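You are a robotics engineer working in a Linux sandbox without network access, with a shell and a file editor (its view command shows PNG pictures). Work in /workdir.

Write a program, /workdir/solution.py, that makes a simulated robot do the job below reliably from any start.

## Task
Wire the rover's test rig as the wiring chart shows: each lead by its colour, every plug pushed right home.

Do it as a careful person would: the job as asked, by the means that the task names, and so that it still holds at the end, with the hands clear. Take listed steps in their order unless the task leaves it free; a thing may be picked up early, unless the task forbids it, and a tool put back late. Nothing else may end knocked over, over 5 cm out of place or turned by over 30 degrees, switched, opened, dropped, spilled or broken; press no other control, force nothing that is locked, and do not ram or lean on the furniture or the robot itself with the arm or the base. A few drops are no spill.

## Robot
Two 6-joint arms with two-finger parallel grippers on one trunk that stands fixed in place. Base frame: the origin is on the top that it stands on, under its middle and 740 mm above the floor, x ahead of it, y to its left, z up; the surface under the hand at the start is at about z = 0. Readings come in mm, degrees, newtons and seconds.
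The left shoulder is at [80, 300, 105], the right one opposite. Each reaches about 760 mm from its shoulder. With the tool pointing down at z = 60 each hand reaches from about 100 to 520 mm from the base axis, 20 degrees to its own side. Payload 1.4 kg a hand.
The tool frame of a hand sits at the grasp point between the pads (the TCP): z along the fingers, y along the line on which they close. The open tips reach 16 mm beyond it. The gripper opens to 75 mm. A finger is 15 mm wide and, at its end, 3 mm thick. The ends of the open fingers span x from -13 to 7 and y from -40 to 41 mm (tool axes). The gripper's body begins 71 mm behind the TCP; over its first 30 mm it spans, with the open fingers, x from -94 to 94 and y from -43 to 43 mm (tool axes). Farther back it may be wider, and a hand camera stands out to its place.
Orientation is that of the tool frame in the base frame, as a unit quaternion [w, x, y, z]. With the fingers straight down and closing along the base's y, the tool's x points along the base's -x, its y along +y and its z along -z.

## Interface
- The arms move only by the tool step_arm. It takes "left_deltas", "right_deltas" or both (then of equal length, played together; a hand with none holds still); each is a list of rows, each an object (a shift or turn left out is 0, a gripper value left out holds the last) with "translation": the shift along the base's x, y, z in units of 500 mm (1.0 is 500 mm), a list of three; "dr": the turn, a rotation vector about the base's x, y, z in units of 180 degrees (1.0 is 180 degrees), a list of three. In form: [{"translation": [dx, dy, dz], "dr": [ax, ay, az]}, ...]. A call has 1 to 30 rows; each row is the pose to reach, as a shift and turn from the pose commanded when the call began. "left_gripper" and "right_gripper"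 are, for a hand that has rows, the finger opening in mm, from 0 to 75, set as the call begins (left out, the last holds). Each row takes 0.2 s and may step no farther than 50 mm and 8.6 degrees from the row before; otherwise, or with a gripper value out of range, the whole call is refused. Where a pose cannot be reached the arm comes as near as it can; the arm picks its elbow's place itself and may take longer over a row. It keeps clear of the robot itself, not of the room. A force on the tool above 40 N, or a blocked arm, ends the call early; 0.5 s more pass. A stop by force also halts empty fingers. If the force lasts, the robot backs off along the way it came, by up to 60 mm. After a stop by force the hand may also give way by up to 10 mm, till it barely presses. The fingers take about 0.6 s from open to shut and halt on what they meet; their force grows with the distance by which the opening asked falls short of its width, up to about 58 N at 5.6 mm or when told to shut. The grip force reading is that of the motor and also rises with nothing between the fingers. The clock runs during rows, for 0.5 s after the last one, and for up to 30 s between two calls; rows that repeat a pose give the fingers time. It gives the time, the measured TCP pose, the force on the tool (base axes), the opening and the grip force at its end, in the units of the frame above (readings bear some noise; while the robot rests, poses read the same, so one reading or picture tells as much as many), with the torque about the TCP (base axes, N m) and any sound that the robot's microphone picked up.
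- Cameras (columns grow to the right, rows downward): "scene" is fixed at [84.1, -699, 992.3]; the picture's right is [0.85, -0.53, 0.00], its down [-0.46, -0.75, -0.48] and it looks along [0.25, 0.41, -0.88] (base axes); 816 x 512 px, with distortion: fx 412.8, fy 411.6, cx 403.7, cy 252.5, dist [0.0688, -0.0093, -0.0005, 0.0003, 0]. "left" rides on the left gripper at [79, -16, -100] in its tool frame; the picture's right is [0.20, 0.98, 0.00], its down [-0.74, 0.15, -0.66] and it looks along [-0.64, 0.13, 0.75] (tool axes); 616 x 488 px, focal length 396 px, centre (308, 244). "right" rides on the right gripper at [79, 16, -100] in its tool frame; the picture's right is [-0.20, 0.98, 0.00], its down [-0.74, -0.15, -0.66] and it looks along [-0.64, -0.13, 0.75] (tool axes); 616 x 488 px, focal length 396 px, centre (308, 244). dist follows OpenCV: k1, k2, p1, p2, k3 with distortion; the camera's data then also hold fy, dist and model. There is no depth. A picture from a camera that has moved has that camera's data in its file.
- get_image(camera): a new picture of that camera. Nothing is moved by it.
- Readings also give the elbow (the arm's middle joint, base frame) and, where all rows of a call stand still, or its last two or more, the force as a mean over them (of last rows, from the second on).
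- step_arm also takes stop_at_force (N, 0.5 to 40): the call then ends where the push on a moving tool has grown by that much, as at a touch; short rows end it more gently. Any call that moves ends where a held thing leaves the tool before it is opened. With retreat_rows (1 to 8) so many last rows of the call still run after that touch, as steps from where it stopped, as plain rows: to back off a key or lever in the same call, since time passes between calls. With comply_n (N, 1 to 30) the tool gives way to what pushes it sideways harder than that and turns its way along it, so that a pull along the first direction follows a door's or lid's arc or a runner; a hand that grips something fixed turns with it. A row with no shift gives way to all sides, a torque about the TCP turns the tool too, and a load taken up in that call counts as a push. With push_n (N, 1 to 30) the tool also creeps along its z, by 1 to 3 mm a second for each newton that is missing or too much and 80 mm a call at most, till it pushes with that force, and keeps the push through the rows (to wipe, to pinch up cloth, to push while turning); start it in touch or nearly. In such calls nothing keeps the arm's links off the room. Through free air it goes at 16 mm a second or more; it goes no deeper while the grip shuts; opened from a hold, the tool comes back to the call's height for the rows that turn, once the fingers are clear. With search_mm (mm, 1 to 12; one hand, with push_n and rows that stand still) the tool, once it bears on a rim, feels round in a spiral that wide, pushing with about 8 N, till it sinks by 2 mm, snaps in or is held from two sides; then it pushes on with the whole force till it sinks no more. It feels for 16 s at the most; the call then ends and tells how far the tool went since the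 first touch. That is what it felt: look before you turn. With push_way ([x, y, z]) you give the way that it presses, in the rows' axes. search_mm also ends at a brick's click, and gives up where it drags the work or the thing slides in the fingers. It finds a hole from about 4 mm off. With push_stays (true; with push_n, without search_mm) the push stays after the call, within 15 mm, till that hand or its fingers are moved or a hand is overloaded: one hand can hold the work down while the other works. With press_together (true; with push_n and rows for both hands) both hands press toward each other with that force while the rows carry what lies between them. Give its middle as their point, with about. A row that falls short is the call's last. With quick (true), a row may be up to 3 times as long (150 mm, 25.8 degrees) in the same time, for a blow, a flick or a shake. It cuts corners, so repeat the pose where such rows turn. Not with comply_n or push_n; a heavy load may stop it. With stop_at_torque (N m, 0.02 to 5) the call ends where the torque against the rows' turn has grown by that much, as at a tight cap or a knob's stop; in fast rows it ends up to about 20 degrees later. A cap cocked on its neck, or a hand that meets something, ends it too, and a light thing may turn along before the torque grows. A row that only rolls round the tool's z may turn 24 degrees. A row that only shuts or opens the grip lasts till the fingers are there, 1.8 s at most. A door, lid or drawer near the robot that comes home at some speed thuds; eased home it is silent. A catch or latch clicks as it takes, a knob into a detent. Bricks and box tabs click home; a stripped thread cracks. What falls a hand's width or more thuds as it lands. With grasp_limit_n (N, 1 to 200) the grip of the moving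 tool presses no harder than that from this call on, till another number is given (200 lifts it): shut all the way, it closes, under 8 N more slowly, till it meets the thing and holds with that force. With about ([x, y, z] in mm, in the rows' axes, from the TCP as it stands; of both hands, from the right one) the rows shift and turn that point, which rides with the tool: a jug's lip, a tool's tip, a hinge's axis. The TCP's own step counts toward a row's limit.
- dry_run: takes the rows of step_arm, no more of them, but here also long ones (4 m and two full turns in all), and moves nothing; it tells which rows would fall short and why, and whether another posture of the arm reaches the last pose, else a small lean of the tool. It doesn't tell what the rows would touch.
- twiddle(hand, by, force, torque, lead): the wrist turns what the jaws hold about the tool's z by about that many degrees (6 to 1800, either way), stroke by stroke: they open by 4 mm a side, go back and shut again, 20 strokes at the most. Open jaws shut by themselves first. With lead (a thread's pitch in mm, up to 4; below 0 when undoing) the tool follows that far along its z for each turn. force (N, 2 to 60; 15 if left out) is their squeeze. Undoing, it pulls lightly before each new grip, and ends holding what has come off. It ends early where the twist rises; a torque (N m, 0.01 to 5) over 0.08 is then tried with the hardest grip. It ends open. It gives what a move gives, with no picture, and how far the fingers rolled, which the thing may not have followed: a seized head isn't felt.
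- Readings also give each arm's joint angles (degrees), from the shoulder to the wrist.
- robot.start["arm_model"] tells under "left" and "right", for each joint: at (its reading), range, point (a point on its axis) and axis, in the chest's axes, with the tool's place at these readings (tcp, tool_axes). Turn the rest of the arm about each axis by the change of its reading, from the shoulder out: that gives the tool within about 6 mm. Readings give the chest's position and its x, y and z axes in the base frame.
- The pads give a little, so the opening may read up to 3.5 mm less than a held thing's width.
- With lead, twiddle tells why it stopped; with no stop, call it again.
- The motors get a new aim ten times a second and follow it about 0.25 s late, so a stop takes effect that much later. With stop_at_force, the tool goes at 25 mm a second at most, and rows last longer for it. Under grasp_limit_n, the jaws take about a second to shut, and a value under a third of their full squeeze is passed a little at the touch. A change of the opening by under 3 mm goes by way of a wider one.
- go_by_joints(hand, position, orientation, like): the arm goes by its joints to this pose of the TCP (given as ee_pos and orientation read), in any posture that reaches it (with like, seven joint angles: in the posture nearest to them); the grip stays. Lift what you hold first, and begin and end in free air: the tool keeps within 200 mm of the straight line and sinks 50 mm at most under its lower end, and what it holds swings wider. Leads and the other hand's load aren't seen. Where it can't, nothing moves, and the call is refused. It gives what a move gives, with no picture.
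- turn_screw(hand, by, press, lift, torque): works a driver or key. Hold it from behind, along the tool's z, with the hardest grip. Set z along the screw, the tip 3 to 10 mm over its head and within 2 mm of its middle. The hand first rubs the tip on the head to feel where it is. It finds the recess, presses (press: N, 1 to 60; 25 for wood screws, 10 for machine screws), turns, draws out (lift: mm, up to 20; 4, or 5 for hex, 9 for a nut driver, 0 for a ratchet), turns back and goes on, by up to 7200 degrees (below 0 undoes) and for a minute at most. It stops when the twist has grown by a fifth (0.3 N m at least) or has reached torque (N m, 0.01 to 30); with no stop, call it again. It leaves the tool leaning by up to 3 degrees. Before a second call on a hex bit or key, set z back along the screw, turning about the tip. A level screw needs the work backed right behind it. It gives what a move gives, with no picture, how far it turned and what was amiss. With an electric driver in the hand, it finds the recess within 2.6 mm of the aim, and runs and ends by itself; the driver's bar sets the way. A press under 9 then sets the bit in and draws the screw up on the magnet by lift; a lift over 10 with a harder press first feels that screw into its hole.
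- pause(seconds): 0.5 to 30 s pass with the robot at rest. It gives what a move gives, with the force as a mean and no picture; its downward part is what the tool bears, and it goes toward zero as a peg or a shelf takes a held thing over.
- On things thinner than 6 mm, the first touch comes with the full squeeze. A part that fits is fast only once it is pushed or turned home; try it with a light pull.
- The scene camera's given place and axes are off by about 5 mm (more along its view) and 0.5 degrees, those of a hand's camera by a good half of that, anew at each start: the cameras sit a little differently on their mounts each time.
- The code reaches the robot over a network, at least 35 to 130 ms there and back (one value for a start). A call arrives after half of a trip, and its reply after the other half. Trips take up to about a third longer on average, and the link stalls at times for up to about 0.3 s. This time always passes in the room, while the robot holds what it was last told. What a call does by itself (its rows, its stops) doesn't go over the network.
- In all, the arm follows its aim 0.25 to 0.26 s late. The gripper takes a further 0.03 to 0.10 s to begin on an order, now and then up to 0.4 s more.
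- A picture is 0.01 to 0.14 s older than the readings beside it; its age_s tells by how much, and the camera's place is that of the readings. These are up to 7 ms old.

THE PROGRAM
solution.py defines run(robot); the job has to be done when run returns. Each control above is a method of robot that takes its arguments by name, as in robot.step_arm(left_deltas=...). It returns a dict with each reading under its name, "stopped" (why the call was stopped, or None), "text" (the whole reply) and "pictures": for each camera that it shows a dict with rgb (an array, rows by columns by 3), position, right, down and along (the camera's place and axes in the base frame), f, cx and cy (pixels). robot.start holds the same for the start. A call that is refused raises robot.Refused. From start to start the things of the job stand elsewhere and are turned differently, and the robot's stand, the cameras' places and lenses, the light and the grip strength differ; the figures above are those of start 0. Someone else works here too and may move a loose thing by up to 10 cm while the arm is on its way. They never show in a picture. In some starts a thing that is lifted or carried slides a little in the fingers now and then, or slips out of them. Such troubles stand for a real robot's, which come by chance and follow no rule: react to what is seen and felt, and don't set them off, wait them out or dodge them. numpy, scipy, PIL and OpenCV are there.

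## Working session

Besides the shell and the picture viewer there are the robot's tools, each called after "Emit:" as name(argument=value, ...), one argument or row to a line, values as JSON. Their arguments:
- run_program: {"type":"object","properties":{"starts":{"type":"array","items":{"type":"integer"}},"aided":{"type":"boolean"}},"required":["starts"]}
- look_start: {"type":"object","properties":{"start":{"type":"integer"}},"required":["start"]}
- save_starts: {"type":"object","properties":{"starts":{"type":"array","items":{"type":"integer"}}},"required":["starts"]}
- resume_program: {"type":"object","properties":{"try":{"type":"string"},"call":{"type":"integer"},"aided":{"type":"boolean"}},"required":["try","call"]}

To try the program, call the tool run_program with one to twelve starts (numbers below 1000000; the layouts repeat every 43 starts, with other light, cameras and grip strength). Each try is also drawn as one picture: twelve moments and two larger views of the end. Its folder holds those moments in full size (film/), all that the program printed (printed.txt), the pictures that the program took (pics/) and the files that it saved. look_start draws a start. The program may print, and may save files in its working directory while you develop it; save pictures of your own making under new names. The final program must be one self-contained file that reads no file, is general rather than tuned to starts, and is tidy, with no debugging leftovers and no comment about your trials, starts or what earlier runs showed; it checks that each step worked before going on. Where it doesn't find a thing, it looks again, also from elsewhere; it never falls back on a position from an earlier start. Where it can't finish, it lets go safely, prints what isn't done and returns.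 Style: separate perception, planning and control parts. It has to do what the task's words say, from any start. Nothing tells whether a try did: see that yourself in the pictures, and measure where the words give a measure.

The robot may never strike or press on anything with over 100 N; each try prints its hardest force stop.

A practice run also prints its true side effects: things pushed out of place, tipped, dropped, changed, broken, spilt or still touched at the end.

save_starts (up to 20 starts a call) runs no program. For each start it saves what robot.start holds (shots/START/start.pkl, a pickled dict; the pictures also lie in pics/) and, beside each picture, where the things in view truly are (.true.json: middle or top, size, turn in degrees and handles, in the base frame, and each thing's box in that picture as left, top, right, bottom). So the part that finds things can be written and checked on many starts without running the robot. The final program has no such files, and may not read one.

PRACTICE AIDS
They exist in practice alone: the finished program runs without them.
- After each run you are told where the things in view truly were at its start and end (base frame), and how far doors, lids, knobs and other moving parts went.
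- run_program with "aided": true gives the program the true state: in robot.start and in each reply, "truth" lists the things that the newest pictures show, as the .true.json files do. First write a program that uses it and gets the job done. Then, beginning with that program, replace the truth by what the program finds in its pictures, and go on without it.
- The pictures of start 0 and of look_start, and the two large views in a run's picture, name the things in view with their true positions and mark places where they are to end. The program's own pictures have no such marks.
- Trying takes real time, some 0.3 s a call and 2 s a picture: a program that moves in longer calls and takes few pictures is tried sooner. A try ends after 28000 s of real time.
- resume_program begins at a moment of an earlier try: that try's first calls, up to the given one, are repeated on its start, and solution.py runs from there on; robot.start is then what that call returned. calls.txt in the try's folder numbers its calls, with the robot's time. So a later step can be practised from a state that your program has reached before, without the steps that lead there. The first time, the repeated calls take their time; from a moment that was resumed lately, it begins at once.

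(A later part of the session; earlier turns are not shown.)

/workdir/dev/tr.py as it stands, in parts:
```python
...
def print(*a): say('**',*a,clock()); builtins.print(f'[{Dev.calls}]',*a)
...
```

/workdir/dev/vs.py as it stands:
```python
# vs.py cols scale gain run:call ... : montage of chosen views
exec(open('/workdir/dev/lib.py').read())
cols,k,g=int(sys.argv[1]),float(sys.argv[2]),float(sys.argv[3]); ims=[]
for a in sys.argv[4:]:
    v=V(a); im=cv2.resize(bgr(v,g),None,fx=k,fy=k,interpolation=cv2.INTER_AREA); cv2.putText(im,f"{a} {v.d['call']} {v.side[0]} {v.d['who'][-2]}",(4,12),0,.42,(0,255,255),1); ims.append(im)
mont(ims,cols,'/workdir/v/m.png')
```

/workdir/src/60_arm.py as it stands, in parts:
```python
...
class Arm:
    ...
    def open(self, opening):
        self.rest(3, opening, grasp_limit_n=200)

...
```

View /workdir/v/m.png

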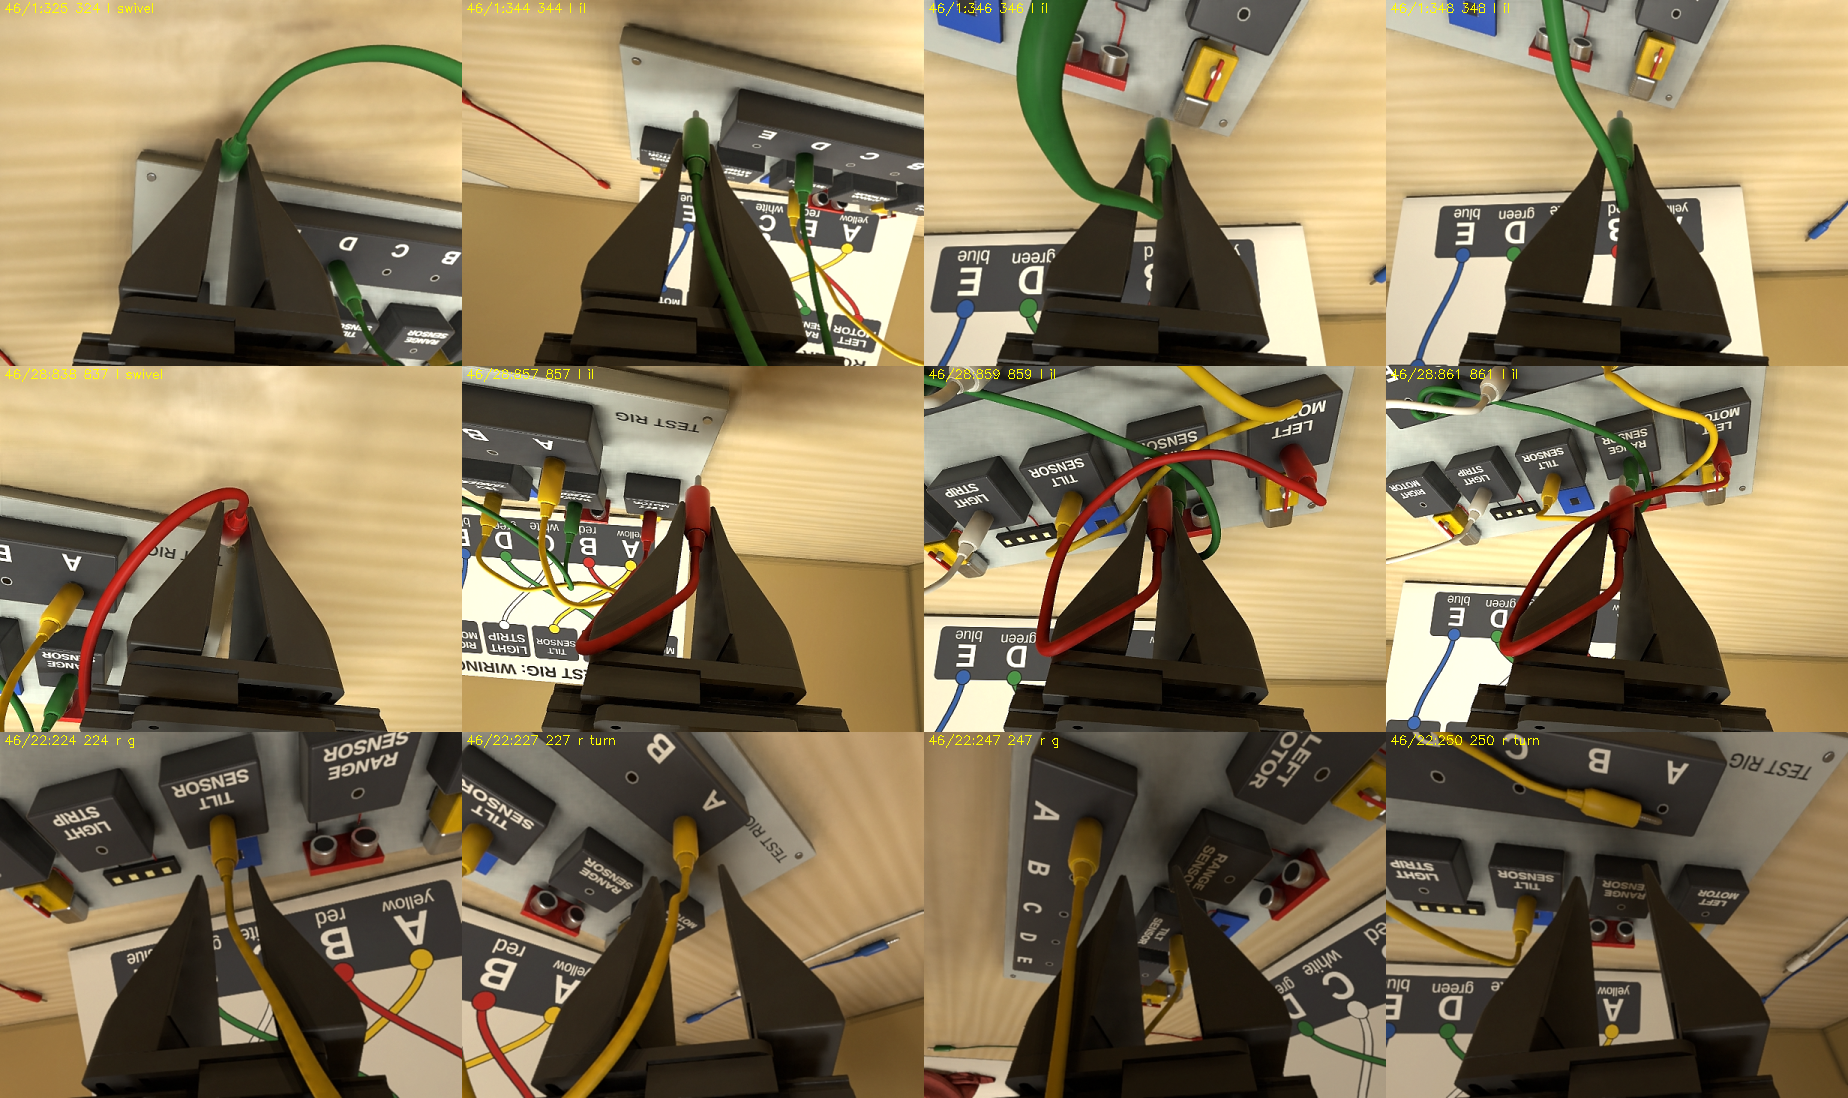

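```bash
cd /workdir && for r in runs/044_start* runs/046_start*; do n=$(grep -c "> reseat" $r/log.txt); if [ $n -gt 0 ] || grep -q "true.*[a-z][2-4]\.0" $r/log.txt; then echo "== $r"; grep -E "> reseat|> sweep|AUDIT|\*\*|gap .*true.*[a-z][2-4]\.0|PUSH False" $r/log.txt | sed -e 's/  */ /g' -e 's/[a-z]0\.0 *//g' -e 's/ w[0-9]* c[0-9]*$//' | cut -c1-110 | awk '{k=$2 $3 $4} {print}' | tr '\n' ';' | cut -c1-2300; echo; fi; done
```

```text
== runs/044_start13
[375] ** Trying again: the green plug slipped out of the fingers. t570;[432] ** Trying again: the green plug slipped out of the fingers. t663;[694] gap C white 2.25 true w4.0 ;[712] gap C white 3.0 true w4.0 ;[713] > reseat white 2;[731] > sweep 90;[782] gap C white 3.5 true w4.0 ;[974] gap B red 1.5 true r3.0 ;[991] gap B red 2.0 true r2.0 ;[992] > reseat red 1;[1009] > sweep 90;[1067] gap B red 0.75 true r2.0 ;[1164] gap E blue 0.0 true r2.0 ;[1252] gap RIGHT MOTOR blue -0.5 true r3.0 ;[1263] AUDIT {0: -0.75, 7: 0.0, 6: -1.25, 3: 0.25, 8: 0.25, 2: 0.25, 5: 0.0, 1: 2.25, 4: -0.25, 9: 0.0} true r;[1279] gap A yellow -0.25 true r3.0 ;[1302] gap TILT SENSOR yellow -0.75 true r3.0 ;[1322] gap RANGE SENSOR green -0.75 true r3.0 ;[1339] gap D green -0.5 true r3.0 ;[1360] gap LIGHT STRIP white -0.25 true r3.0 ;[1382] gap C white -0.75 true r3.0 ;[1405] gap LEFT MOTOR red -0.5 true r3.0 ;[1422] gap B red 1.25 true r3.0 ;[1439] gap E blue 0.25 true r3.0 ;[1458] gap RIGHT MOTOR blue -0.5 true r3.0 ;[1469] AUDIT {0: -0.25, 7: 0.25, 6: 0.0, 3: -0.25, 8: 2.5, 2: 0.25, 5: 0.0, 1: 2.25, 4: -0.25, 9: -0.25} true ;[1469] > reseat white 8;[1486] > sweep 90;[1514] ** Trying again: the white plug sits badly in the fingers. t2192;[1608] gap LIGHT STRIP white 1.75 true r3.0 w3.0 ;[1634] gap LIGHT STRIP white 1.25 true r3.0 w3.0 ;[1645] AUDIT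 {0: -0.75, 7: 0.25, 6: 0.0, 3: -0.25, 2: 0.25, 5: 0.0, 1: 2.75, 4: -0.25, 9: -0.25, 8: 2.0} true ;[1668] gap C white 0.25 true r3.0 w3.0 ;[1669] > reseat red 1;[1687] > sweep -90;[1734] gap B red 3.75 true r4.0 w3.0 ;[1757] gap B red 3.75 true r4.0 w3.0 ;[1768] AUDIT {0: 0.25, 7: 0.0, 6: 0.0, 3: 0.0, 5: 0.0, 4: 0.25, 9: 0.0, 8: 2.5, 2: 0.25, 1: 4.0} true r4.0 w3.;[1790] gap LEFT MOTOR red -0.75 true r4.0 w3.0 ;[1812] gap LIGHT STRIP white -0.25 true r4.0 ;[1832] gap B red 2.5 true r2.0 ;[1843] AUDIT {0: 0.25, 7: 0.25, 6: -0.25, 3: 0.0, 4: -0.25, 9: -0.25, 2: -0.25, 5: 0.0, 8: 0.0, 1: 2.5} true r;[1843] > reseat red 1;[1858] > sweep 30;[1932] gap B red 3.25 true r3.0 ;[1957] gap B red 2.75 true r2.0 ;[1968] AUDIT {0: 0.25, 7: 0.25, 6: 0.0, 3: -0.25, 4: 0.0, 9: -0.25, 2: -0.25, 5: 0.0, 8: 0.0, 1: 2.5} true r2.;[1986] gap LEFT MOTOR red 0.25 true r2.0 ;[2012] gap B red 3.75 true r3.0 ;[2023] AUDIT {0: 0.25, 7: 0.5, 6: 0.0, 3: 0.0, 4: 0.0, 9: 0.0,

== runs/044_start15
[343] gap RANGE SENSOR green 4.0 true g4.0 ;[363] gap RANGE SENSOR green 1.75 true g4.0 ;[437] gap LIGHT STRIP white 0.25 true g4.0 ;[509] gap C white -0.5 true g4.0 ;[561] ** Trying again: the red plug slipped out of the fingers. t900;[712] gap LEFT MOTOR red -0.25 true g4.0 ;[881] gap E blue 0.75 true g4.0 ;[973] AUDIT {0: 1.0, 7: 0.0, 3: 0.25, 6: 3.25, 8: 1.25, 2: 0.5, 5: 0.25, 1: -0.75, 4: 0.25, 9: 0.0} true g4.0 ;[992] gap A yellow -0.5 true g4.0 ;[1011] gap TILT SENSOR yellow -0.25 true g4.0 ;[1029] gap D green -0.5 true g4.0 ;[1049] gap RANGE SENSOR green 2.0 true g3.0 ;[1066] gap LIGHT STRIP white -0.25 true g3.0 ;[1089] gap C white -0.25 true g3.0 ;[1107] gap LEFT MOTOR red -0.75 true g3.0 ;[1129] gap B red -0.5 true g3.0 ;[1146] gap E blue 0.0 true g3.0 ;[1174] AUDIT {0: 0.25, 7: 0.25, 3: 0.25, 6: 3.5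, 8: 1.5, 2: 0.5, 5: 0.0, 1: 1.5, 4: 0.25, 9: 0.0} true g3.0 t1;[1174] > reseat green 6;[1190] > sweep 90;[1250] ** Trying again: the green plug sits badly in the fingers. t1961;[1395] ** Trying again: the green plug sits badly in the fingers. t2218;[1468] ** Trying again: the green lead was not found. t2362;[1502] ** Trying again: the green plug is not where it was seen. t2427;[1559] ** Not done, since dev cap. Still to be wired: green. t2537;

== runs/044_start16
[418] ** Trying again: the white plug slipped out of the fingers. t640;[425] ** Trying again: neither arm reaches the white lead. t654;[613] ** Trying again: the red plug slipped out of the fingers. t934;[870] gap B red -0.5 true r3.0 ;[874] ** Trying again: the blue plug is not where it was seen. t1347;[958] gap RIGHT MOTOR blue -0.75 true r3.0 ;[1034] gap E blue 2.25 true r3.0 b3.0 ;[1054] gap E blue 3.25 true r3.0 b3.0 ;[1055] > reseat blue 4;[1066] > sweep 90;[1112] gap E blue 4.0 true r3.0 b4.0 ;[1130] gap E blue 3.25 true r3.0 b4.0 ;[1131] > reseat blue 4;[1144] > sweep -90;[1193] gap E blue 2.0 true r3.0 b3.0 ;[1211] gap E blue 3.0 true r3.0 b3.0 ;[1222] AUDIT {0: 0.25, 7: 0.0, 6: -0.25, 3: 0.5, 8: 0.25, 2: 0.0, 5: 2.5, 1: 0.0, 9: 0.0, 4: 2.75} true r3.0 b;[1243] gap A yellow -0.5 true r3.0 b3.0 ;[1259] gap TILT SENSOR yellow 0.25 true r3.0 ;[1279] gap RANGE SENSOR green -1.0 true r3.0 ;[1297] gap D green 0.5 true r3.0 b3.0 ;[1316] gap LIGHT STRIP white -1.0 true r3.0 ;[1337] gap C white -0.5 true r3.0 b3.0 ;[1375] gap B red -1.25 true b3.0 ;[1421] gap E blue 3.25 true b3.0 ;[1432] AUDIT {0: 0.25, 7: 0.25, 6: 0.0, 3: 0.5, 8: 0.25, 2: 0.25, 5: 0.0, 1: 0.0, 9: -0.25, 4: 3.0} true b3.0 ;[1432] > reseat blue 4;[1445] > sweep 30;[1491] gap E blue 2.75 true b4.0 ;[1510] gap E blue 0.75 true b3.0 ;[1521] AUDIT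 {0: 0.0, 7: 0.25, 6: 0.25, 3: 0.25, 8: 0.25, 2: 0.25, 5: 0.75, 1: 0.0, 9: 0.0, 4: 1.75} true b3.0;[1559] gap E blue 2.5 true b3.0 ;[1570] AUDIT {0: 0.25, 7: 0.25, 6: 0.25, 3: 0.5, 8: 0.25, 2: 0.5, 5: 0.0, 1: -0.75, 9: 0.0, 4: 2.75} true b3.0;[1570] > reseat blue 4;[1583] > sweep -150;[1639] gap E blue 2.5 true b3.0 ;[1659] gap E blue 2.5 true b3.0 ;[1670] AUDIT {0: 0.0, 7: 0.25, 6: 0.0, 3: -0.25, 8: 0.25, 2: 0.25, 5: 0.25, 1: -0.75, 9: 0.0, 4: 3.25} true b3;[1709] gap E blue 2.25 true b3.0 ;[1720] AUDIT {0: 0.25, 7: 0.25, 6: 0.0, 3: 0.5, 8: 0.25, 2: 0.25, 5: 0.0, 1: 0.0, 9: -0.25, 4: 3.25} true b3.0;[1720] > reseat blue 4;[1735] > sweep 150;[1796] gap E blue 2.75 true b3.0 ;[1825] AUDIT {0: 0.0, 7: 0.25, 6: 0.0, 3: 0.5, 8: 0.5, 2: 0.25, 5: 0.0, 1: 0.0, 9: -0.25, 4: 0.0} true t2650;[1870] ** Not done, since not every plug was seen to be right home. Still to be wired: none. t2710;

== runs/044_start17
[284] gap RANGE SENSOR green 1.25 true y1.0 g3.0;[303] gap RANGE SENSOR green 0.5 true y1.0 g2.0;[394] gap D green -0.25 true y1.0 g3.0 ;[403] ** Trying again: the fingers did not close on the white plug alone. t625;[485] gap LIGHT STRIP white 0.0 true y1.0 g3.0;[566] gap C white -0.5 true y1.0 g3.0 ;[661] gap LEFT MOTOR red 0.0 true y1.0 g3.0;[880] gap B red -1.0 true g3.0 ;[953] gap E blue -0.25 true g3.0 ;[1035] gap RIGHT MOTOR blue 0.0 true g3.0 ;[1044] AUDIT {0: 1.25, 7: 0.5, 6: 1.75, 3: 0.0, 8: -1.25, 2: 0.25, 5: 0.0, 1: -0.25, 4: 0.5, 9: 0.25} true g3.;[1066] gap A yellow 0.25 true g3.0 ;[1088] gap TILT SENSOR yellow -0.75 true g3.0 ;[1104] gap RANGE SENSOR green 2.0 true g3.0 ;[1126] gap D green -0.25 true g3.0 ;[1149] gap LIGHT STRIP white -0.75 true g3.0 ;[1173] gap C white -0.5 true r1.0 g3.0 ;[1196] gap LEFT MOTOR red -0.5 true r1.0 g3.0 ;[1217] gap B red -0.5 true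 g3.0 ;[1235] gap E blue -1.0 true g3.0 ;[1252] gap RIGHT MOTOR blue -0.75 true g3.0 ;[1261] AUDIT {0: 1.25, 7: 0.25, 6: 3.5, 3: 0.0, 8: 1.0, 2: 0.0, 5: 0.0, 1: 0.0, 4: 0.0, 9: 0.0} true g3.0 t190;[1261] > reseat green 6;[1276] > sweep 90;[1336] AUDIT {0: 1.0, 7: 0.25, 3: 0.0, 8: 0.5, 2: 0.0, 5: 0.0, 1: -0.25, 4: 0.0, 9: 0.0, 6: 0.5} true t2011;[1386] AUDIT {0: 1.0, 7: 0.0, 8: 0.5, 2: 0.0, 5: 0.0, 1: 0.0, 4: 0.0, 9: 0.0, 3: -0.25, 6: 0.5} true t2086;[1386] ** Every lead is wired as the chart shows. t2086;

== runs/044_start19
[339] ** Trying again: the green plug slipped out of the fingers. t515;[662] gap C white 3.0 true w3.0 ;[684] gap C white 5.5 true w4.0 ;[685] > reseat white 2;[697] > sweep 90;[795] gap C white 5.0 true w2.0 ;[816] gap C white 5.0 true w4.0 ;[817] > reseat white 2;[828] > sweep -90;[903] ** Trying again: the fingers did not close on the red plug alone. t1321;[952] ** Trying again: the red plug sits badly in the fingers. t1406;[977] ** Trying again: the red plug slipped out of the fingers. t1459;[988] ** Trying again: the red plug lies out of reach. t1478;[996] ** Trying again: the red plug lies out of reach. t1496;[1098] gap LEFT MOTOR red -0.5 true w1.0 g2.0 ;[1166] gap B red -0.75 true w1.0 g2.0 ;[1261] gap RIGHT MOTOR blue -0.75 true w1.0 g2.0 ;[1330] gap E blue None true w1.0 g2.0 ;[1339] AUDIT {0: 0.25, 7: 0.0, 6: 0.0, 3: 1.0, 8: 1.5, 2: 2.0, 5: 0.0, 1: 0.0, 9: 0.0, 4: 0.0} true w1.0 g2.0 ;[1355] gap A yellow 0.0 true w1.0 g2.0 ;[1375] gap TILT SENSOR yellow None true w1.0 g2.0 ;[1394] gap RANGE SENSOR green -0.75 true w1.0 g2.0 ;[1448] ** Trying again: the white plug has left socket C. t2151;[1538] ** Trying again: the white plug sits badly in the fingers. t2289;[1551] ** Trying again: the white plug lies out of reach. t2314;[1559] ** Trying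 again: the white plug lies out of reach. t2330;[1594] ** Trying again: socket LIGHT STRIP could not be made out. t2391;[1604] ** Not done, since dev cap. Still to be wired: white. t2406;

== runs/044_start22
[539] gap C white 1.25 true w3.0 ;[559] gap C white 2.0 true w3.0 ;[560] > reseat white 2;[571] > sweep 90;[625] gap C white 5.0 true w3.0 ;[644] gap C white 4.5 true w3.0 ;[645] > reseat white 2;[660] > sweep -90;[703] gap C white 3.75 true w3.0 ;[723] gap C white 3.5 true w2.0 ;[812] gap LEFT MOTOR red -0.25 true w3.0 ;[893] gap B red 1.75 true r4.0 w3.0 ;[916] gap B red 1.75 true r3.0 w3.0 ;[1005] gap E blue -0.25 true r3.0 w3.0 ;[1074] gap RIGHT MOTOR blue 0.0 true w3.0 ;[1085] AUDIT {0: -0.25, 7: 0.25, 6: 0.25, 3: 0.5, 8: 0.5, 2: 4.0, 5: 0.25, 1: 1.75, 4: 0.0, 9: 0.0} true r3.0 ;[1103] gap A yellow -0.25 true r3.0 w3.0 ;[1124] gap TILT SENSOR yellow -0.25 true w3.0 ;[1149] gap RANGE SENSOR green -1.25 true w3.0 ;[1171] gap D green -0.5 true r3.0 w3.0 ;[1187] gap LIGHT STRIP white -1.0 true w3.0 ;[1206] gap C white 3.5 true r3.0 w2.0 ;[1222] gap LEFT MOTOR red -0.5 true w3.0 ;[1239] gap B red 2.75 true r3.0 w3.0 ;[1257] gap E blue 0.0 true r3.0 w3.0 ;[1274] gap RIGHT MOTOR blue -1.25 true w3.0 ;[1285] AUDIT {0: 0.25, 7: 0.25, 6: 0.0, 3: 0.0, 8: 0.5, 2: 4.0, 5: 0.0, 1: 2.0, 4: 0.0, 9: 0.0} true r3.0 w3.0;[1285] > reseat white 2;[1297] > sweep 30;[1323] ** Trying again: the white plug sits badly in the fingers. t1907;[1352] ** Trying again: the fingers did not close on the white plug alone. t1972;[1381] ** Trying again: socket LIGHT STRIP could not be made out. t2047;[1393] ** Trying again: the white plug is not where it was seen. t2066;[1465] gap LIGHT STRIP white -0.75 true r3.0 ;[1470] ** Trying again: the white plug lies out of reach. t2193;[1514] ** Trying again: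 the white plug slipped out of the fingers. t2271;[1585] gap LIGHT STRIP white -0.5 true r3.0 ;[1586] ** Not done, since dev cap. Still to be wired: white. t2385;

== runs/044_start26
[749] gap B red 2.0 true y1.0 r2.0 r1.0 ;[969] AUDIT {0: 1.75, 7: 0.25, 6: 0.25, 3: 0.0, 8: 1.5, 2: 0.75, 5: 1.25, 1: 1.0, 4: 0.0, 9: -0.25} true y1.0 ;[1177] AUDIT {0: 1.25, 7: 0.5, 6: 0.25, 3: 0.5, 8: 0.25, 2: 0.75, 5: 0.5, 1: 1.0, 4: 0.5, 9: -0.25} true b1.0 ;[1177] ** Every lead is wired as the chart shows. t1793;

== runs/044_start3
[440] ** Trying again: the white plug slipped out of the fingers. t696;[614] ** Trying again: the white plug sits badly in the fingers. t947;[853] gap B red 2.25 true r3.0 w1.0 ;[873] gap B red 2.25 true r3.0 w1.0 ;[874] > reseat red 1;[887] > sweep 90;[1103] gap E blue 2.25 true w1.0 b3.0 ;[1125] > reseat blue 4;[1140] > sweep 90;[1196] gap E blue 3.75 true w1.0 b3.0 ;[1225] AUDIT {0: 0.25, 7: 0.25, 6: 0.0, 3: 0.75, 8: 1.5, 2: 0.5, 5: 0.0, 1: 0.0, 9: 0.5, 4: 1.75} true w1.0 t1;[1460] AUDIT {0: 0.25, 7: 0.0, 6: 0.0, 3: 0.5, 8: 0.0, 2: 0.25, 5: 0.0, 1: 0.5, 9: 0.25, 4: 1.0} true t2179;[1460] ** Every lead is wired as the chart shows. t2179;

== runs/044_start6
[520] ** Trying again: the fingers did not close on the white plug alone. t848;[540] ** Trying again: the fingers did not close on the white plug alone. t884;[1062] gap B red 1.5 true r3.0 ;[1081] gap B red 0.5 true r2.0 ;[1217] gap E blue 0.5 true r3.0 ;[1369] gap RIGHT MOTOR blue 0.25 true r3.0 ;[1380] AUDIT {0: 0.25, 7: 0.5, 6: 0.25, 3: -0.25, 8: 0.5, 2: 0.25, 5: 0.0, 1: 2.5, 4: -0.25, 9: -0.25} true r3;[1398] gap A yellow -0.5 true r3.0 ;[1420] gap TILT SENSOR yellow 0.0 true r3.0 ;[1437] gap RANGE SENSOR green -1.25 true r3.0 ;[1459] gap D green -1.0 true r3.0 ;[1479] gap LIGHT STRIP white -0.25 true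 r3.0 ;[1501] gap C white 0.25 true r3.0 ;[1522] gap LEFT MOTOR red -0.25 true r3.0 ;[1545] gap B red 0.5 true r3.0 ;[1564] gap E blue -0.5 true r3.0 ;[1589] gap RIGHT MOTOR blue -0.75 true r3.0 ;[1600] AUDIT {0: 0.5, 7: 0.25, 6: 0.25, 3: 0.0, 8: 0.5, 2: 0.25, 5: -0.25, 1: 2.75, 4: -0.25, 9: -0.25} true r;[1600] > reseat red 1;[1614] > sweep 90;[1680] gap B red 3.25 true r3.0 ;[1702] gap B red 4.0 true r3.0 ;[1703] > reseat red 1;[1718] > sweep -90;[1836] gap B red 3.0 true r3.0 ;[1859] gap B red 4.0 true r3.0 ;[1870] AUDIT {0: 0.0, 7: 0.25, 6: 0.25, 3: -0.25, 8: 0.5, 2: 0.25, 5: 0.0, 4: -0.25, 9: 0.0, 1: 3.25} true r3.;[1892] gap LEFT MOTOR red -1.0 true r3.0 ;[1913] gap B red 3.75 true r4.0 ;[1924] AUDIT {0: 0.5, 7: 0.25, 6: 0.25, 3: 0.0, 8: 0.5, 2: 0.5, 4: 0.0, 9: -0.25, 5: 0.0, 1: 3.75} true r4.0 t;[1924] > reseat red 1;[1939] > sweep 30;[2029] gap B red 3.75 true r4.0 ;[2054] gap B red 3.75 true r4.0 ;[2065] AUDIT {0: 0.25, 7: 0.25, 6: 0.25, 3: 0.0, 8: 0.75, 2: 0.5, 4: 0.0, 9: -0.25, 5: 0.0, 1: 3.5} true r4.0 ;[2082] gap LEFT MOTOR red -1.0 true r4.0 ;[2104] gap B red 3.0 true r4.0 ;[2115] AUDIT {0: 0.25, 7: 0.25, 6: 0.25, 3: 0.0, 8: 0.5, 2: 0.75, 4: 0.25, 9: 0.0, 5: -0.25, 1: 3.5} true r4.0;[2115] > reseat red 1;[2126] > sweep -150;[2184] AUDIT {0: 0.25, 7: 0.25, 6: 0.25, 3: -0.25, 8: 0.5, 2: 0.75, 4: -0.25, 9: -0.25, 5: 0.0, 1: -1.0} true ;[2226] ** Not done, since not every plug was seen to be right home. Still to be wired: none. t3414;

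== runs/046_start15
[509] gap C white 3.0 true w3.0 ;[529] gap C white 2.5 true w3.0 ;[530] > reseat white 2;[546] > sweep 90;[592] gap C white 3.5 true w4.0 ;[617] gap C white 2.5 true w3.0 ;[618] > reseat white 2;[635] > sweep -90;[650] ** Trying again: the white plug sits badly in the fingers. t980;[1084] ** Trying again: the blue plug is not where it was seen. t1644;[1282] AUDIT {0: 1.0, 7: 0.25, 3: 1.0, 6: 0.0, 2: 0.75, 8: 0.75, 5: 0.5, 1: 0.25, 4: 0.25, 9: 0.0} true t1947;[1282] ** Every lead is wired as the chart shows. t1947;

== runs/046_start16
[274] ** Trying again: the green plug sits badly in the fingers. t401;[487] ** Trying again: the white plug lies out of reach. t708;[581] gap C white 1.0 true w2.0 ;[601] gap C white 2.25 true w3.0 ;[602] > reseat white 2;[612] > sweep 90;[665] gap C white 2.5 true w3.0 ;[682] gap C white 1.5 true w3.0 ;[747] gap LIGHT STRIP white -0.5 true w3.0 ;[769] gap C white 2.5 true w4.0 ;[791] gap C white 2.5 true w4.0 ;[803] ** Trying again: the fingers did not close on the red plug alone. t1169;[880] gap LEFT MOTOR red 0.0 true w4.0 ;[952] gap B red 0.0 true w4.0 ;[972] gap LEFT MOTOR red 0.0 true w4.0 ;[976] ** Trying again: the blue plug is not where it was seen. t1418;[1101] gap E blue -0.5 true w4.0 ;[1182] gap E blue -0.25 true w4.0 ;[1193] AUDIT {0: -0.25, 7: 0.25, 3: -0.25, 6: 0.0, 2: 3.25, 8: 0.5, 5: 0.25, 1: -0.25, 4: -0.25, 9: 0.0} true ;[1193] > reseat white 2;[1208] ** Trying again: the right arm was stopped: stopped in row 2 (right hand): the force on the tool passed;[1220] AUDIT {0: -0.25, 7: 0.0, 3: 0.0, 6: 0.0, 2: 3.25, 8: 0.25, 5: 0.25, 1: -0.5, 4: -0.25, 9: 0.0} true w4.;[1220] > reseat white 2;[1233] > sweep -90;[1280] gap C white 4.0 true w3.0 ;[1299] gap C white 4.25 true w3.0 ;[1310] AUDIT {0: -0.25, 7: 0.25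, 3: 0.0, 6: 0.0, 8: 0.5, 5: 0.25, 1: 0.25, 4: 0.0, 9: 0.25, 2: 4.0} true w3.0 ;[1352] gap C white 4.25 true w4.0 ;[1363] AUDIT {0: -0.25, 7: 0.25, 3: 0.0, 6: 0.0, 8: 0.5, 5: 0.25, 1: -0.75, 4: -0.25, 9: 0.0, 2: 3.5} true w4.;[1363] > reseat white 2;[1376] > sweep 30;[1427] gap C white 4.75 true w3.0 ;[1446] gap C white 3.25 true w4.0 ;[1457] AUDIT {0: -0.25, 7: 0.25, 3: 0.25, 6: 0.0, 8: 0.25, 5: 0.25, 1: 0.0, 4: 0.0, 9: 0.0, 2: 3.75} true w4.0;[1490] gap C white 3.5 true w2.0 ;[1501] AUDIT {0: -0.25, 7: 0.0, 3: 0.0, 6: 0.0, 8: 0.25, 5: 0.25, 1: 0.0, 4: -0.25, 9: 0.0, 2: 2.75} true w2.0;[1501] ** Not done, since dev cap. Still to be wired: none. t2174;

== runs/046_start19
[804] gap B red 3.0 true r3.0 ;[828] gap B red 3.25 true r3.0 ;[829] > reseat red 1;[841] > sweep 90;[891] gap B red 2.5 true r2.0 ;[1128] AUDIT {0: 0.0, 7: 0.25, 3: 0.25, 6: 0.0, 2: 0.75, 8: 0.5, 5: 0.0, 1: -1.25, 4: 0.5, 9: 0.0} true t1612;[1128] ** Every lead is wired as the chart shows. t1612;

== runs/046_start21
[933] gap B red 3.5 true r4.0 ;[1331] AUDIT {0: 0.0, 7: 0.0, 3: 0.0, 6: 0.25, 8: 0.25, 2: 0.25, 5: 0.0, 1: -0.25, 4: -0.25, 9: 0.25} true t20;[1331] ** Every lead is wired as the chart shows. t2057;

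== runs/046_start22
[247] gap A yellow 0.75 true y2.0 y1.0;[260] ** Trying again: the yellow plug has left socket A. t380;[415] gap TILT SENSOR yellow 2.25 true y3.0 ;[431] gap TILT SENSOR yellow 1.5 true y2.0 ;[453] gap A yellow -0.25 true y3.0 ;[476] gap A yellow -0.25 true y3.0 ;[548] gap D green 0.0 true y3.0 ;[633] gap RANGE SENSOR green -0.5 true y3.0 ;[658] gap D green -0.25 true y3.0 ;[680] gap D green -0.75 true y3.0 ;[772] gap C white 0.0 true y3.0 ;[841] gap LIGHT STRIP white -0.75 true y3.0 ;[861] gap C white -0.25 true y3.0 ;[882] gap C white -0.5 true y3.0 ;[972] gap LEFT MOTOR red 0.25 true y3.0 ;[1008] ** Trying again: the red plug slipped out of the fingers. t1484;[1035] ** Trying again: the fingers did not close on the red plug alone. t1523;[1126] gap B red -0.25 true y3.0 ;[1192] gap LEFT MOTOR red 0.0 true y3.0 ;[1239] ** Trying again: the red plug slipped out of the fingers. t1830;[1332] gap E blue -0.75 true y3.0 ;[1333] ** Not done, since dev cap. Still to be wired: blue, red. t1977;

== runs/046_start6
[500] ** Trying again: the left arm was stopped: out of reach. t762;[865] gap B red 2.0 true r4.0 g1.0;[881] gap B red 1.0 true r3.0 g1.0;[897] gap LEFT MOTOR red -0.75 true r3.0 g1.0;[981] gap E blue 0.5 true r3.0 g1.0 ;[1077] gap E blue 2.0 true r3.0 g1.0 b3.0;[1098] gap E blue -0.5 true r3.0 g1.0 ;[1178] gap RIGHT MOTOR blue 1.0 true r3.0 g1.0 ;[1199] gap RIGHT MOTOR blue -0.25 true r3.0 g1.0 ;[1219] gap E blue 0.0 true r3.0 g1.0 ;[1230] AUDIT {0: -0.25, 7: 0.25, 3: 1.5, 6: 0.25, 2: 0.75, 8: 0.75, 5: -0.25, 1: 2.75, 4: 0.25, 9: -0.25} true;[1247] gap B red 0.0 true r2.0 g1.0 ;[1258] AUDIT {0: -0.25, 7: 0.25, 3: 1.5, 6: 0.25, 2: 0.75, 8: 1.0, 5: -0.25, 1: 1.75, 4: 0.25, 9: -0.25} true ;[1278] gap LIGHT STRIP white -0.75 true r3.0 g1.0 ;[1289] AUDIT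 {0: -0.25, 7: 0.0, 3: 0.25, 6: 0.25, 2: 0.75, 8: 0.75, 5: -0.25, 1: 2.0, 4: 0.25, 9: 0.0} true r3;[1289] ** Not done, since dev cap. Still to be wired: none. t1984;
```

```bash
cd /workdir && cat dev/lib.py; cat > dev/ls.py <<'E'
# ls.py run from to : views in a range
import sys,glob,pickle
b,s=sys.argv[1].split('/')
print(' '.join(f"{d['call']}{d['who'][-2][:9]}" for f in sorted(glob.glob(f'/workdir/runs/{int(b):03d}_start{s}/views/*.pkl')) if int(sys.argv[2])<=int(f.split('/')[-1][:-4])<=int(sys.argv[3]) for d in [pickle.load(open(f,'rb'))]))
E
python3 dev/ls.py 46/15 430 660; python3 dev/ls.py 46/16 460 690; python3 dev/ls.py 46/19 720 900; python3 dev/ls.py 46/21 850 960; python3 dev/ls.py 46/6 780 1100
```

```text
import glob,pickle,sys,time,json; sys.path.insert(0,'/workdir'); from mont import mont
for f in sorted(glob.glob('/workdir/src/*.py')): exec(compile(open(f).read(),f,'exec'))
np.set_printoptions(precision=2,suppress=True,linewidth=200)
def bgr(v,g=1.): return np.ascontiguousarray(np.clip(v.rgb[:,:,::-1]*g,0,255).astype('u1'))
def draw(im,v,p,col=(0,255,0),txt=''):
    px=np.clip(v.project(p.point([-14,0,16,28,46])),-999,2000).astype(int); cv2.line(im,px[0],px[-1],col,1); cv2.circle(im,px[0],2,(0,0,255),-1); cv2.circle(im,px[1],2,(255,0,0),-1)
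    a=unit(np.cross(p.axis,p.middle-v.camera.p))
    for w in(-1,1): cv2.polylines(im,[(v.project(p.point([0,25,28,28,36,36,46])+np.outer([6,6,4.5,3.6,2.55,1.65,1.65],a)*w)*8).astype('i4')],False,col,1,cv2.LINE_AA,3)
    cv2.putText(im,txt,px[2]+[14,0],0,.45,col,1)
def loadview(f):
    d=pickle.load(open(f,'rb')); v=View(dict(rgb=cv2.imdecode(d['rgb'],1),f=d['f'],cx=d['centre'][0]+.5,cy=d['centre'][1]+.5),d['side'],d['joints'],Pose(*d['mount']),d['opening']); v.tool=Pose(*d['tool']); v.d=d; v.rig=Calibration._rig(d['state']); return v
def V(a):
    "run_start:call, or batch/start:call -> the last view at or before that call"
    r,c=a.split(':'); r=r.replace('/','_start'); fs=[f for f in sorted(glob.glob(f'/workdir/runs/0{r}/views/*.pkl')) if int(f[-8:-4])<=int(c)]; return loadview(fs[-1])
437g 441inspect 443pick 457swivel 475il 477il 487il 509g 512push_agai 529g 532unplug 548il 560il 573il 592g 595push_agai 617g 620unplug 637il 658find_rig_ 660view_of
465g 469inspect 471pick 487inspect 489find_rig_ 491view_of 494view_of 496inspect 498pick 512inspect 514pick 525swivel 545il 547il 561il 581g 584push_agai 601g 604unplug 614il 627il 640il 665g 668push_agai 682g 685view_of 687inspect 689pick
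732g 736view_of 739inspect 741pick 752swivel 768il 770il 781il 804g 807push_agai 828g 831unplug 843il 856il 869il 888il 891g 894push_agai
870g 874view_of 877unplug 896il 907il 930il 933g 936push_agai 957g
785g 788view_of 790inspect 792pick 804swivel 823il 825il 837il 865g 868push_agai 881g 884push_agai 897g 900inspect 902pick 919inspect 921pick 933swivel 953il 955il 964il 981g 985view_of 987view_of 989view_of 991view_of 994view_of 996view_of 998unplug 1018il 1032il 1049il 1074il 1077g 1080push_agai 1098g
```

```bash
cd /workdir && OMP_NUM_THREADS=1 python3 dev/vs.py 4 0.75 1.2 46/15:457 46/15:477 46/15:509 46/15:512 46/16:525 46/16:547 46/16:581 46/16:584 46/19:752 46/19:770 46/19:804 46/19:807 46/6:804 46/6:825 46/6:865 46/6:868
```

```text
(no output)
```

View /workdir/v/m.png

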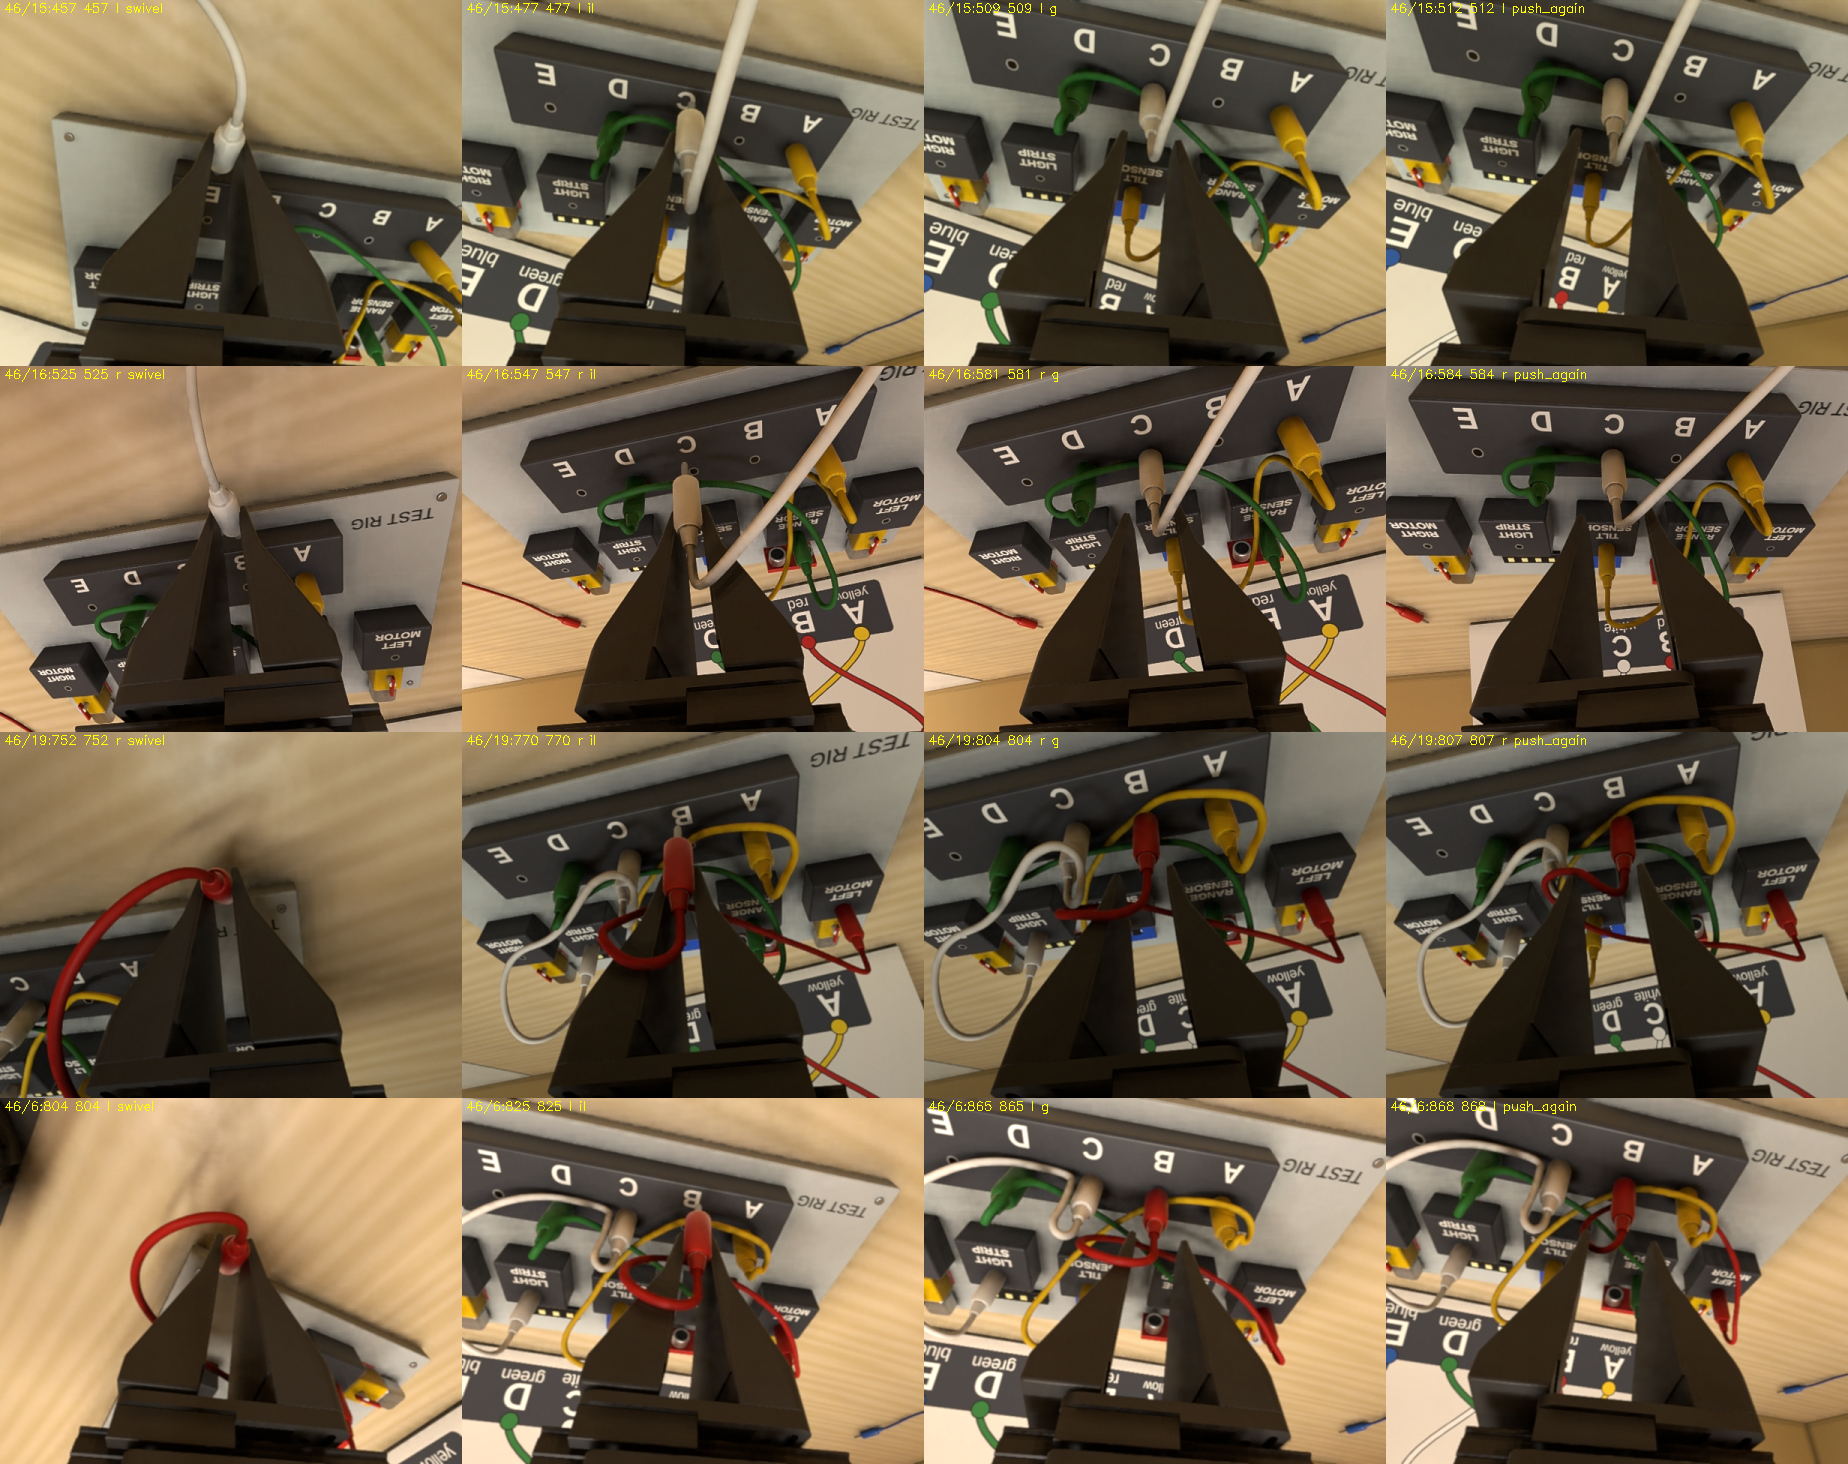

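```bash
cd /workdir && python3 dev/ls.py 46/1 670 815; python3 dev/ls.py 46/21 695 790; python3 dev/ls.py 46/22 428 480;  python3 dev/ls.py 46/15 385 440; python3 dev/ls.py 46/29 400 450; python3 dev/ls.py 46/6 465 500; python3 dev/ls.py 46/16 420 470; cat src/32_rig.py | sed -n 1,75p; cat src/30_view.py
```

```text
675g 678turn 700g 703turn 726g 729turn 751g 754turn 772g 775turn 792g 795push_agai 813g
699g 702turn 724g 727turn 748g 751turn 770g 773push_agai
431g 434turn 453g 456turn 476g 480inspect
387g 390turn 411g 414turn 437g
404g 407turn 427g 430turn 446g 449inspect
469g 472turn 497g
421g 424turn 445g 448turn 465g 469inspect
# ======================================================================================
# Perception: the rig
# ======================================================================================
# The rig's frame lies on the table under the hub's middle socket: x along the hub from A
# to E, y from the hub to the devices.

TOP = 39.5
PLATE_TOP = 15.5
PLATE_HALF, PLATE_FRONT, PLATE_BACK = 170, -41, 160
HUB_HALF, HUB_FRONT, HUB_BACK = 95, -28, 15
SOCKETS = np.array([[(i - 2) * pitch, row, TOP] for pitch, row in ((36, 0), (66, 82)) for i in range(5)])
HUB = range(5)
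SOCKET_NAMES = ("A", "B", "C", "D", "E", "LEFT MOTOR", "RANGE SENSOR", "TILT SENSOR", "LIGHT STRIP", "RIGHT MOTOR")
LABELS = np.array([s + vec(0, -17, 0) for s in SOCKETS[:5]]
                  + [s + vec(half, -17, 0) for s in SOCKETS[5:] for half in (-9, 9)])
MARKS = np.vstack([SOCKETS, LABELS])
RING_RADIUS = 2.55
CELL = 0.5
LABEL_GRID = grid(np.arange(-9, 9.1, CELL), np.arange(-8, 8.1, CELL))


def ring_score(grey):
    """How much each cell of a top view looks like the middle of a socket's bright ring."""
    def mean(image, weights):
        return cv2.filter2D(image, -1, (weights / weights.sum()).astype(np.float32))
    cells = grid(*[np.arange(-7, 7.1, CELL)] * 2)
    radius, angle = np.linalg.norm(cells, axis=2), angle_of(cells[..., 1], cells[..., 0])
    light = np.log(grey + 12)
    contrasts = []
    for middle in range(0, 360, 45):
        sector = np.clip(1 - np.abs(wrap(angle - middle)) / 45, 0, 1)
        contrasts.append(mean(light, sector * np.exp(-((radius - RING_RADIUS) / 0.5) ** 2))
                         - mean(light, sector * np.exp(-((radius - 4.6) / 0.7) ** 2)))
    around = 1. * ((radius > 4.3) & (radius < 6.5))
    clutter = np.sqrt(np.maximum(mean(light ** 2, around) - mean(light, around) ** 2, 0))
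    return np.sort(contrasts, axis=0)[:4].mean(axis=0) - 2 * clutter


def ring_middle(view, rig, spot):
    """A ring's middle in the rig's frame, refined from a spot near it."""
    cells = grid(*[np.arange(-30, 31) * 0.2] * 2)
    radius = np.linalg.norm(cells, axis=2)[8:-8, 8:-8]
    ring = np.exp(-((radius - RING_RADIUS) / 0.55) ** 2) - 0.5 * np.exp(-((radius - 3.8) / 0.55) ** 2)
    light = np.log(view.sample(view.grey, rig.at(spot + cells)) + 12)
    match = cv2.matchTemplate(light, (ring - ring.mean()).astype(np.float32), cv2.TM_CCORR)
    return spot + np.r_[(fine_peak(match, *cv2.minMaxLoc(match)[3]) - 8) * 0.2, 0]


def consensus(candidates, tolerance):
    """The largest set of (mark, spot) candidates that one shift, turn and slight scaling explains."""
    if len(candidates) < 3:
        return []
    index = np.array([mark for mark, _ in candidates])
    model = MARKS[index, 0] + 1j * MARKS[index, 1]
    seen = np.array([complex(*spot[:2]) for _, spot in candidates])
    a, b = np.nonzero(np.triu(np.abs(model[:, None] - model) > 30))
    factor = (seen[b] - seen[a]) / (model[b] - model[a])
    sound = (np.abs(np.abs(factor) - 1) < 0.15) & (np.abs(np.angle(factor, deg=True)) < 50)
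    if not sound.any():
        return []
    miss = np.abs(seen[a[sound], None] + factor[sound, None] * (model - model[a[sound], None]) - seen)
    best = miss[np.argmax(np.clip(1 - (miss / tolerance) ** 2, 0, 1).sum(axis=1))]
    return list({index[i]: candidates[i] for i in np.argsort(-best) if best[i] < tolerance}.values())


class RigMarks:
    """Finds the socket rings, and the printed labels once it has seen them."""

    def __init__(self):
        self.labels = {}

    def learn(self, view, rig):
        """Keep each label's look from the sharpest picture that shows it whole."""
        for i, middle in enumerate(LABELS):
            points = rig.at(middle + LABEL_GRID)
# ======================================================================================
# Perception: pictures
# ======================================================================================

class View:
    """A hand camera's picture, with the tool's pose and the camera's place on the tool."""

    def __init__(self, picture, side, joints, mount, opening):
        self.rgb = picture["rgb"].astype(np.float32)
        self.grey = self.rgb.mean(axis=2)
        self.smooth = cv2.GaussianBlur(self.rgb, (0, 0), 0.7)
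        self.light = np.log(self.smooth + 6)
        self.f = picture["f"]
        self.centre = vec(picture["cx"], picture["cy"]) - 0.5
        self.side, self.joints, self.mount, self.opening = side, joints, mount, opening
        self.tool = forward(side, joints)
        self.clear = self._beside_hand()
        self.maps = {}

    @property
    def camera(self):
        return self.tool @ self.mount

    def project(self, points, camera=None):
        seen = (camera or self.camera).local(points)
        return seen[..., :2] / np.maximum(seen[..., 2:], 1) * self.f + self.centre

    def rays(self, pixels, camera=None):
        flat = (np.asarray(pixels, float) - self.centre) / self.f
        return np.concatenate([flat, np.ones_like(flat[..., :1])], axis=-1) @ (camera or self.camera).R.T

    def on_level(self, pixels, height):
        """Where the pixels' rays meet a level plane."""
        eye, rays = self.camera.p, self.rays(pixels)
        return eye + rays * (height - eye[2]) / np.minimum(rays[..., 2:], -1e-3)

    def sample(self, image, points, camera=None):
        """The image's values at a grid of points; zero outside the picture."""
        return read(image, np.clip(self.project(points, camera), -9, 9999))

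    def top_view(self, image, corner, cell, size):
        """The image laid out in square cells on the x-y plane of the frame `corner`."""
        seen = self.camera.inverse() @ corner
        lens = np.array([[self.f, 0, self.centre[0]], [0, self.f, self.centre[1]], [0, 0, 1]])
        return cv2.warpPerspective(image, lens @ np.c_[seen.R[:, :2] * cell, seen.p], size,
                                   flags=cv2.INTER_LINEAR | cv2.WARP_INVERSE_MAP)

    def _beside_hand(self):
        """One where the picture shows the room, zero where it shows the gripper."""
        mask = np.ones(self.grey.shape, np.float32)
        parts = [(FINGER_HULL + vec(0, self.opening / 2, 0)) * vec(1, way, 1) for way in (-1, 1)]
        fingers = [part[rows] for part in parts for rows in ([0, 1, 2, 3, 4, 8], [0, 4, 5, 6, 7, 8, 9])]
        palm = np.array([[8, y, z] for y in (-70, 70) for z in (-63, -95)], float)
        for part in fingers + [palm]:
            outline = np.clip(self.project(part, self.mount), -2000, 2000).astype(np.int32)
            cv2.fillConvexPoly(mask, cv2.convexHull(outline), 0)
        return mask


def read(image, pixels):
    """An image's values at a grid of pixels."""
    return cv2.remap(image, pixels.astype(np.float32), None, cv2.INTER_LINEAR)


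def grid(first, second, height=0.):
    """Level points in rows of `second` and columns of `first`."""
    a, b = np.meshgrid(first, second)
    return np.stack([a, b, np.full_like(a, height, dtype=float)], axis=-1)


def peaks(score, radius, count, least):
    """Columns and rows of the highest local maxima."""
    tops = (score >= cv2.dilate(score, np.ones((2 * radius + 1,) * 2, np.uint8))) & (score > least)
    rows, cols = np.nonzero(tops)
    best = np.argsort(-score[rows, cols])[:count]
    return list(zip(cols[best], rows[best]))


def fine_peak(score, col, row):
    """A peak's column and row to a fraction of a cell."""
    def vertex(three):
        if len(three) < 3:
            return 0
        return np.clip(0.5 * (three[0] - three[2]) / (three[0] - 2 * three[1] + three[2] - 1e-9), -1, 1)
    return vec(col + vertex(score[row, max(col - 1, 0):col + 2]), row + vertex(score[max(row - 1, 0):row + 2, col]))


def measure_mount(view):
    """The camera's true place on the tool, from the open fingers' tips; None if they do not stand out."""
    across, along = np.arange(-12, 12, 0.2), np.arange(14, -14, -0.2)
    tips, pixels = [], []
    for way in (-1, 1):
        tip = (FINGER_APEX + vec(0, view.opening / 2, 0)) * vec(1, way, 1)
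        points = tip + grid(across, along)[..., [2, 0, 1]]
        patch = view.sample(view.rgb.max(axis=2), points, view.mount)
        finger = patch < (np.median(patch) + np.percentile(patch[-20:], 10)) / 2
        _, parts = cv2.connectedComponents(finger.astype(np.uint8))
        finger = parts == np.argmax(np.bincount(parts[-1][finger[-1]], minlength=1))
        widths = finger.sum(axis=1) * 0.2
        top = len(widths) - int(np.argmax(widths[::-1] < 1))
        if not (10 < top < len(widths) - 21 and 1.2 < widths[top + 5] < 4.5 and 2.2 < widths[top + 20] < 7):
            return None
        tips.append(tip)
        pixels.append(view.project(points[top, int(np.nonzero(finger[top + 5])[0].mean())], view.mount))
    fit = least_squares(lambda shift: np.r_[
        (view.project(tips, view.mount.shifted(shift)) - pixels).ravel(), shift / 6], ORIGIN)
    return view.mount.shifted(fit.x) if fit.cost < 6 else None
```

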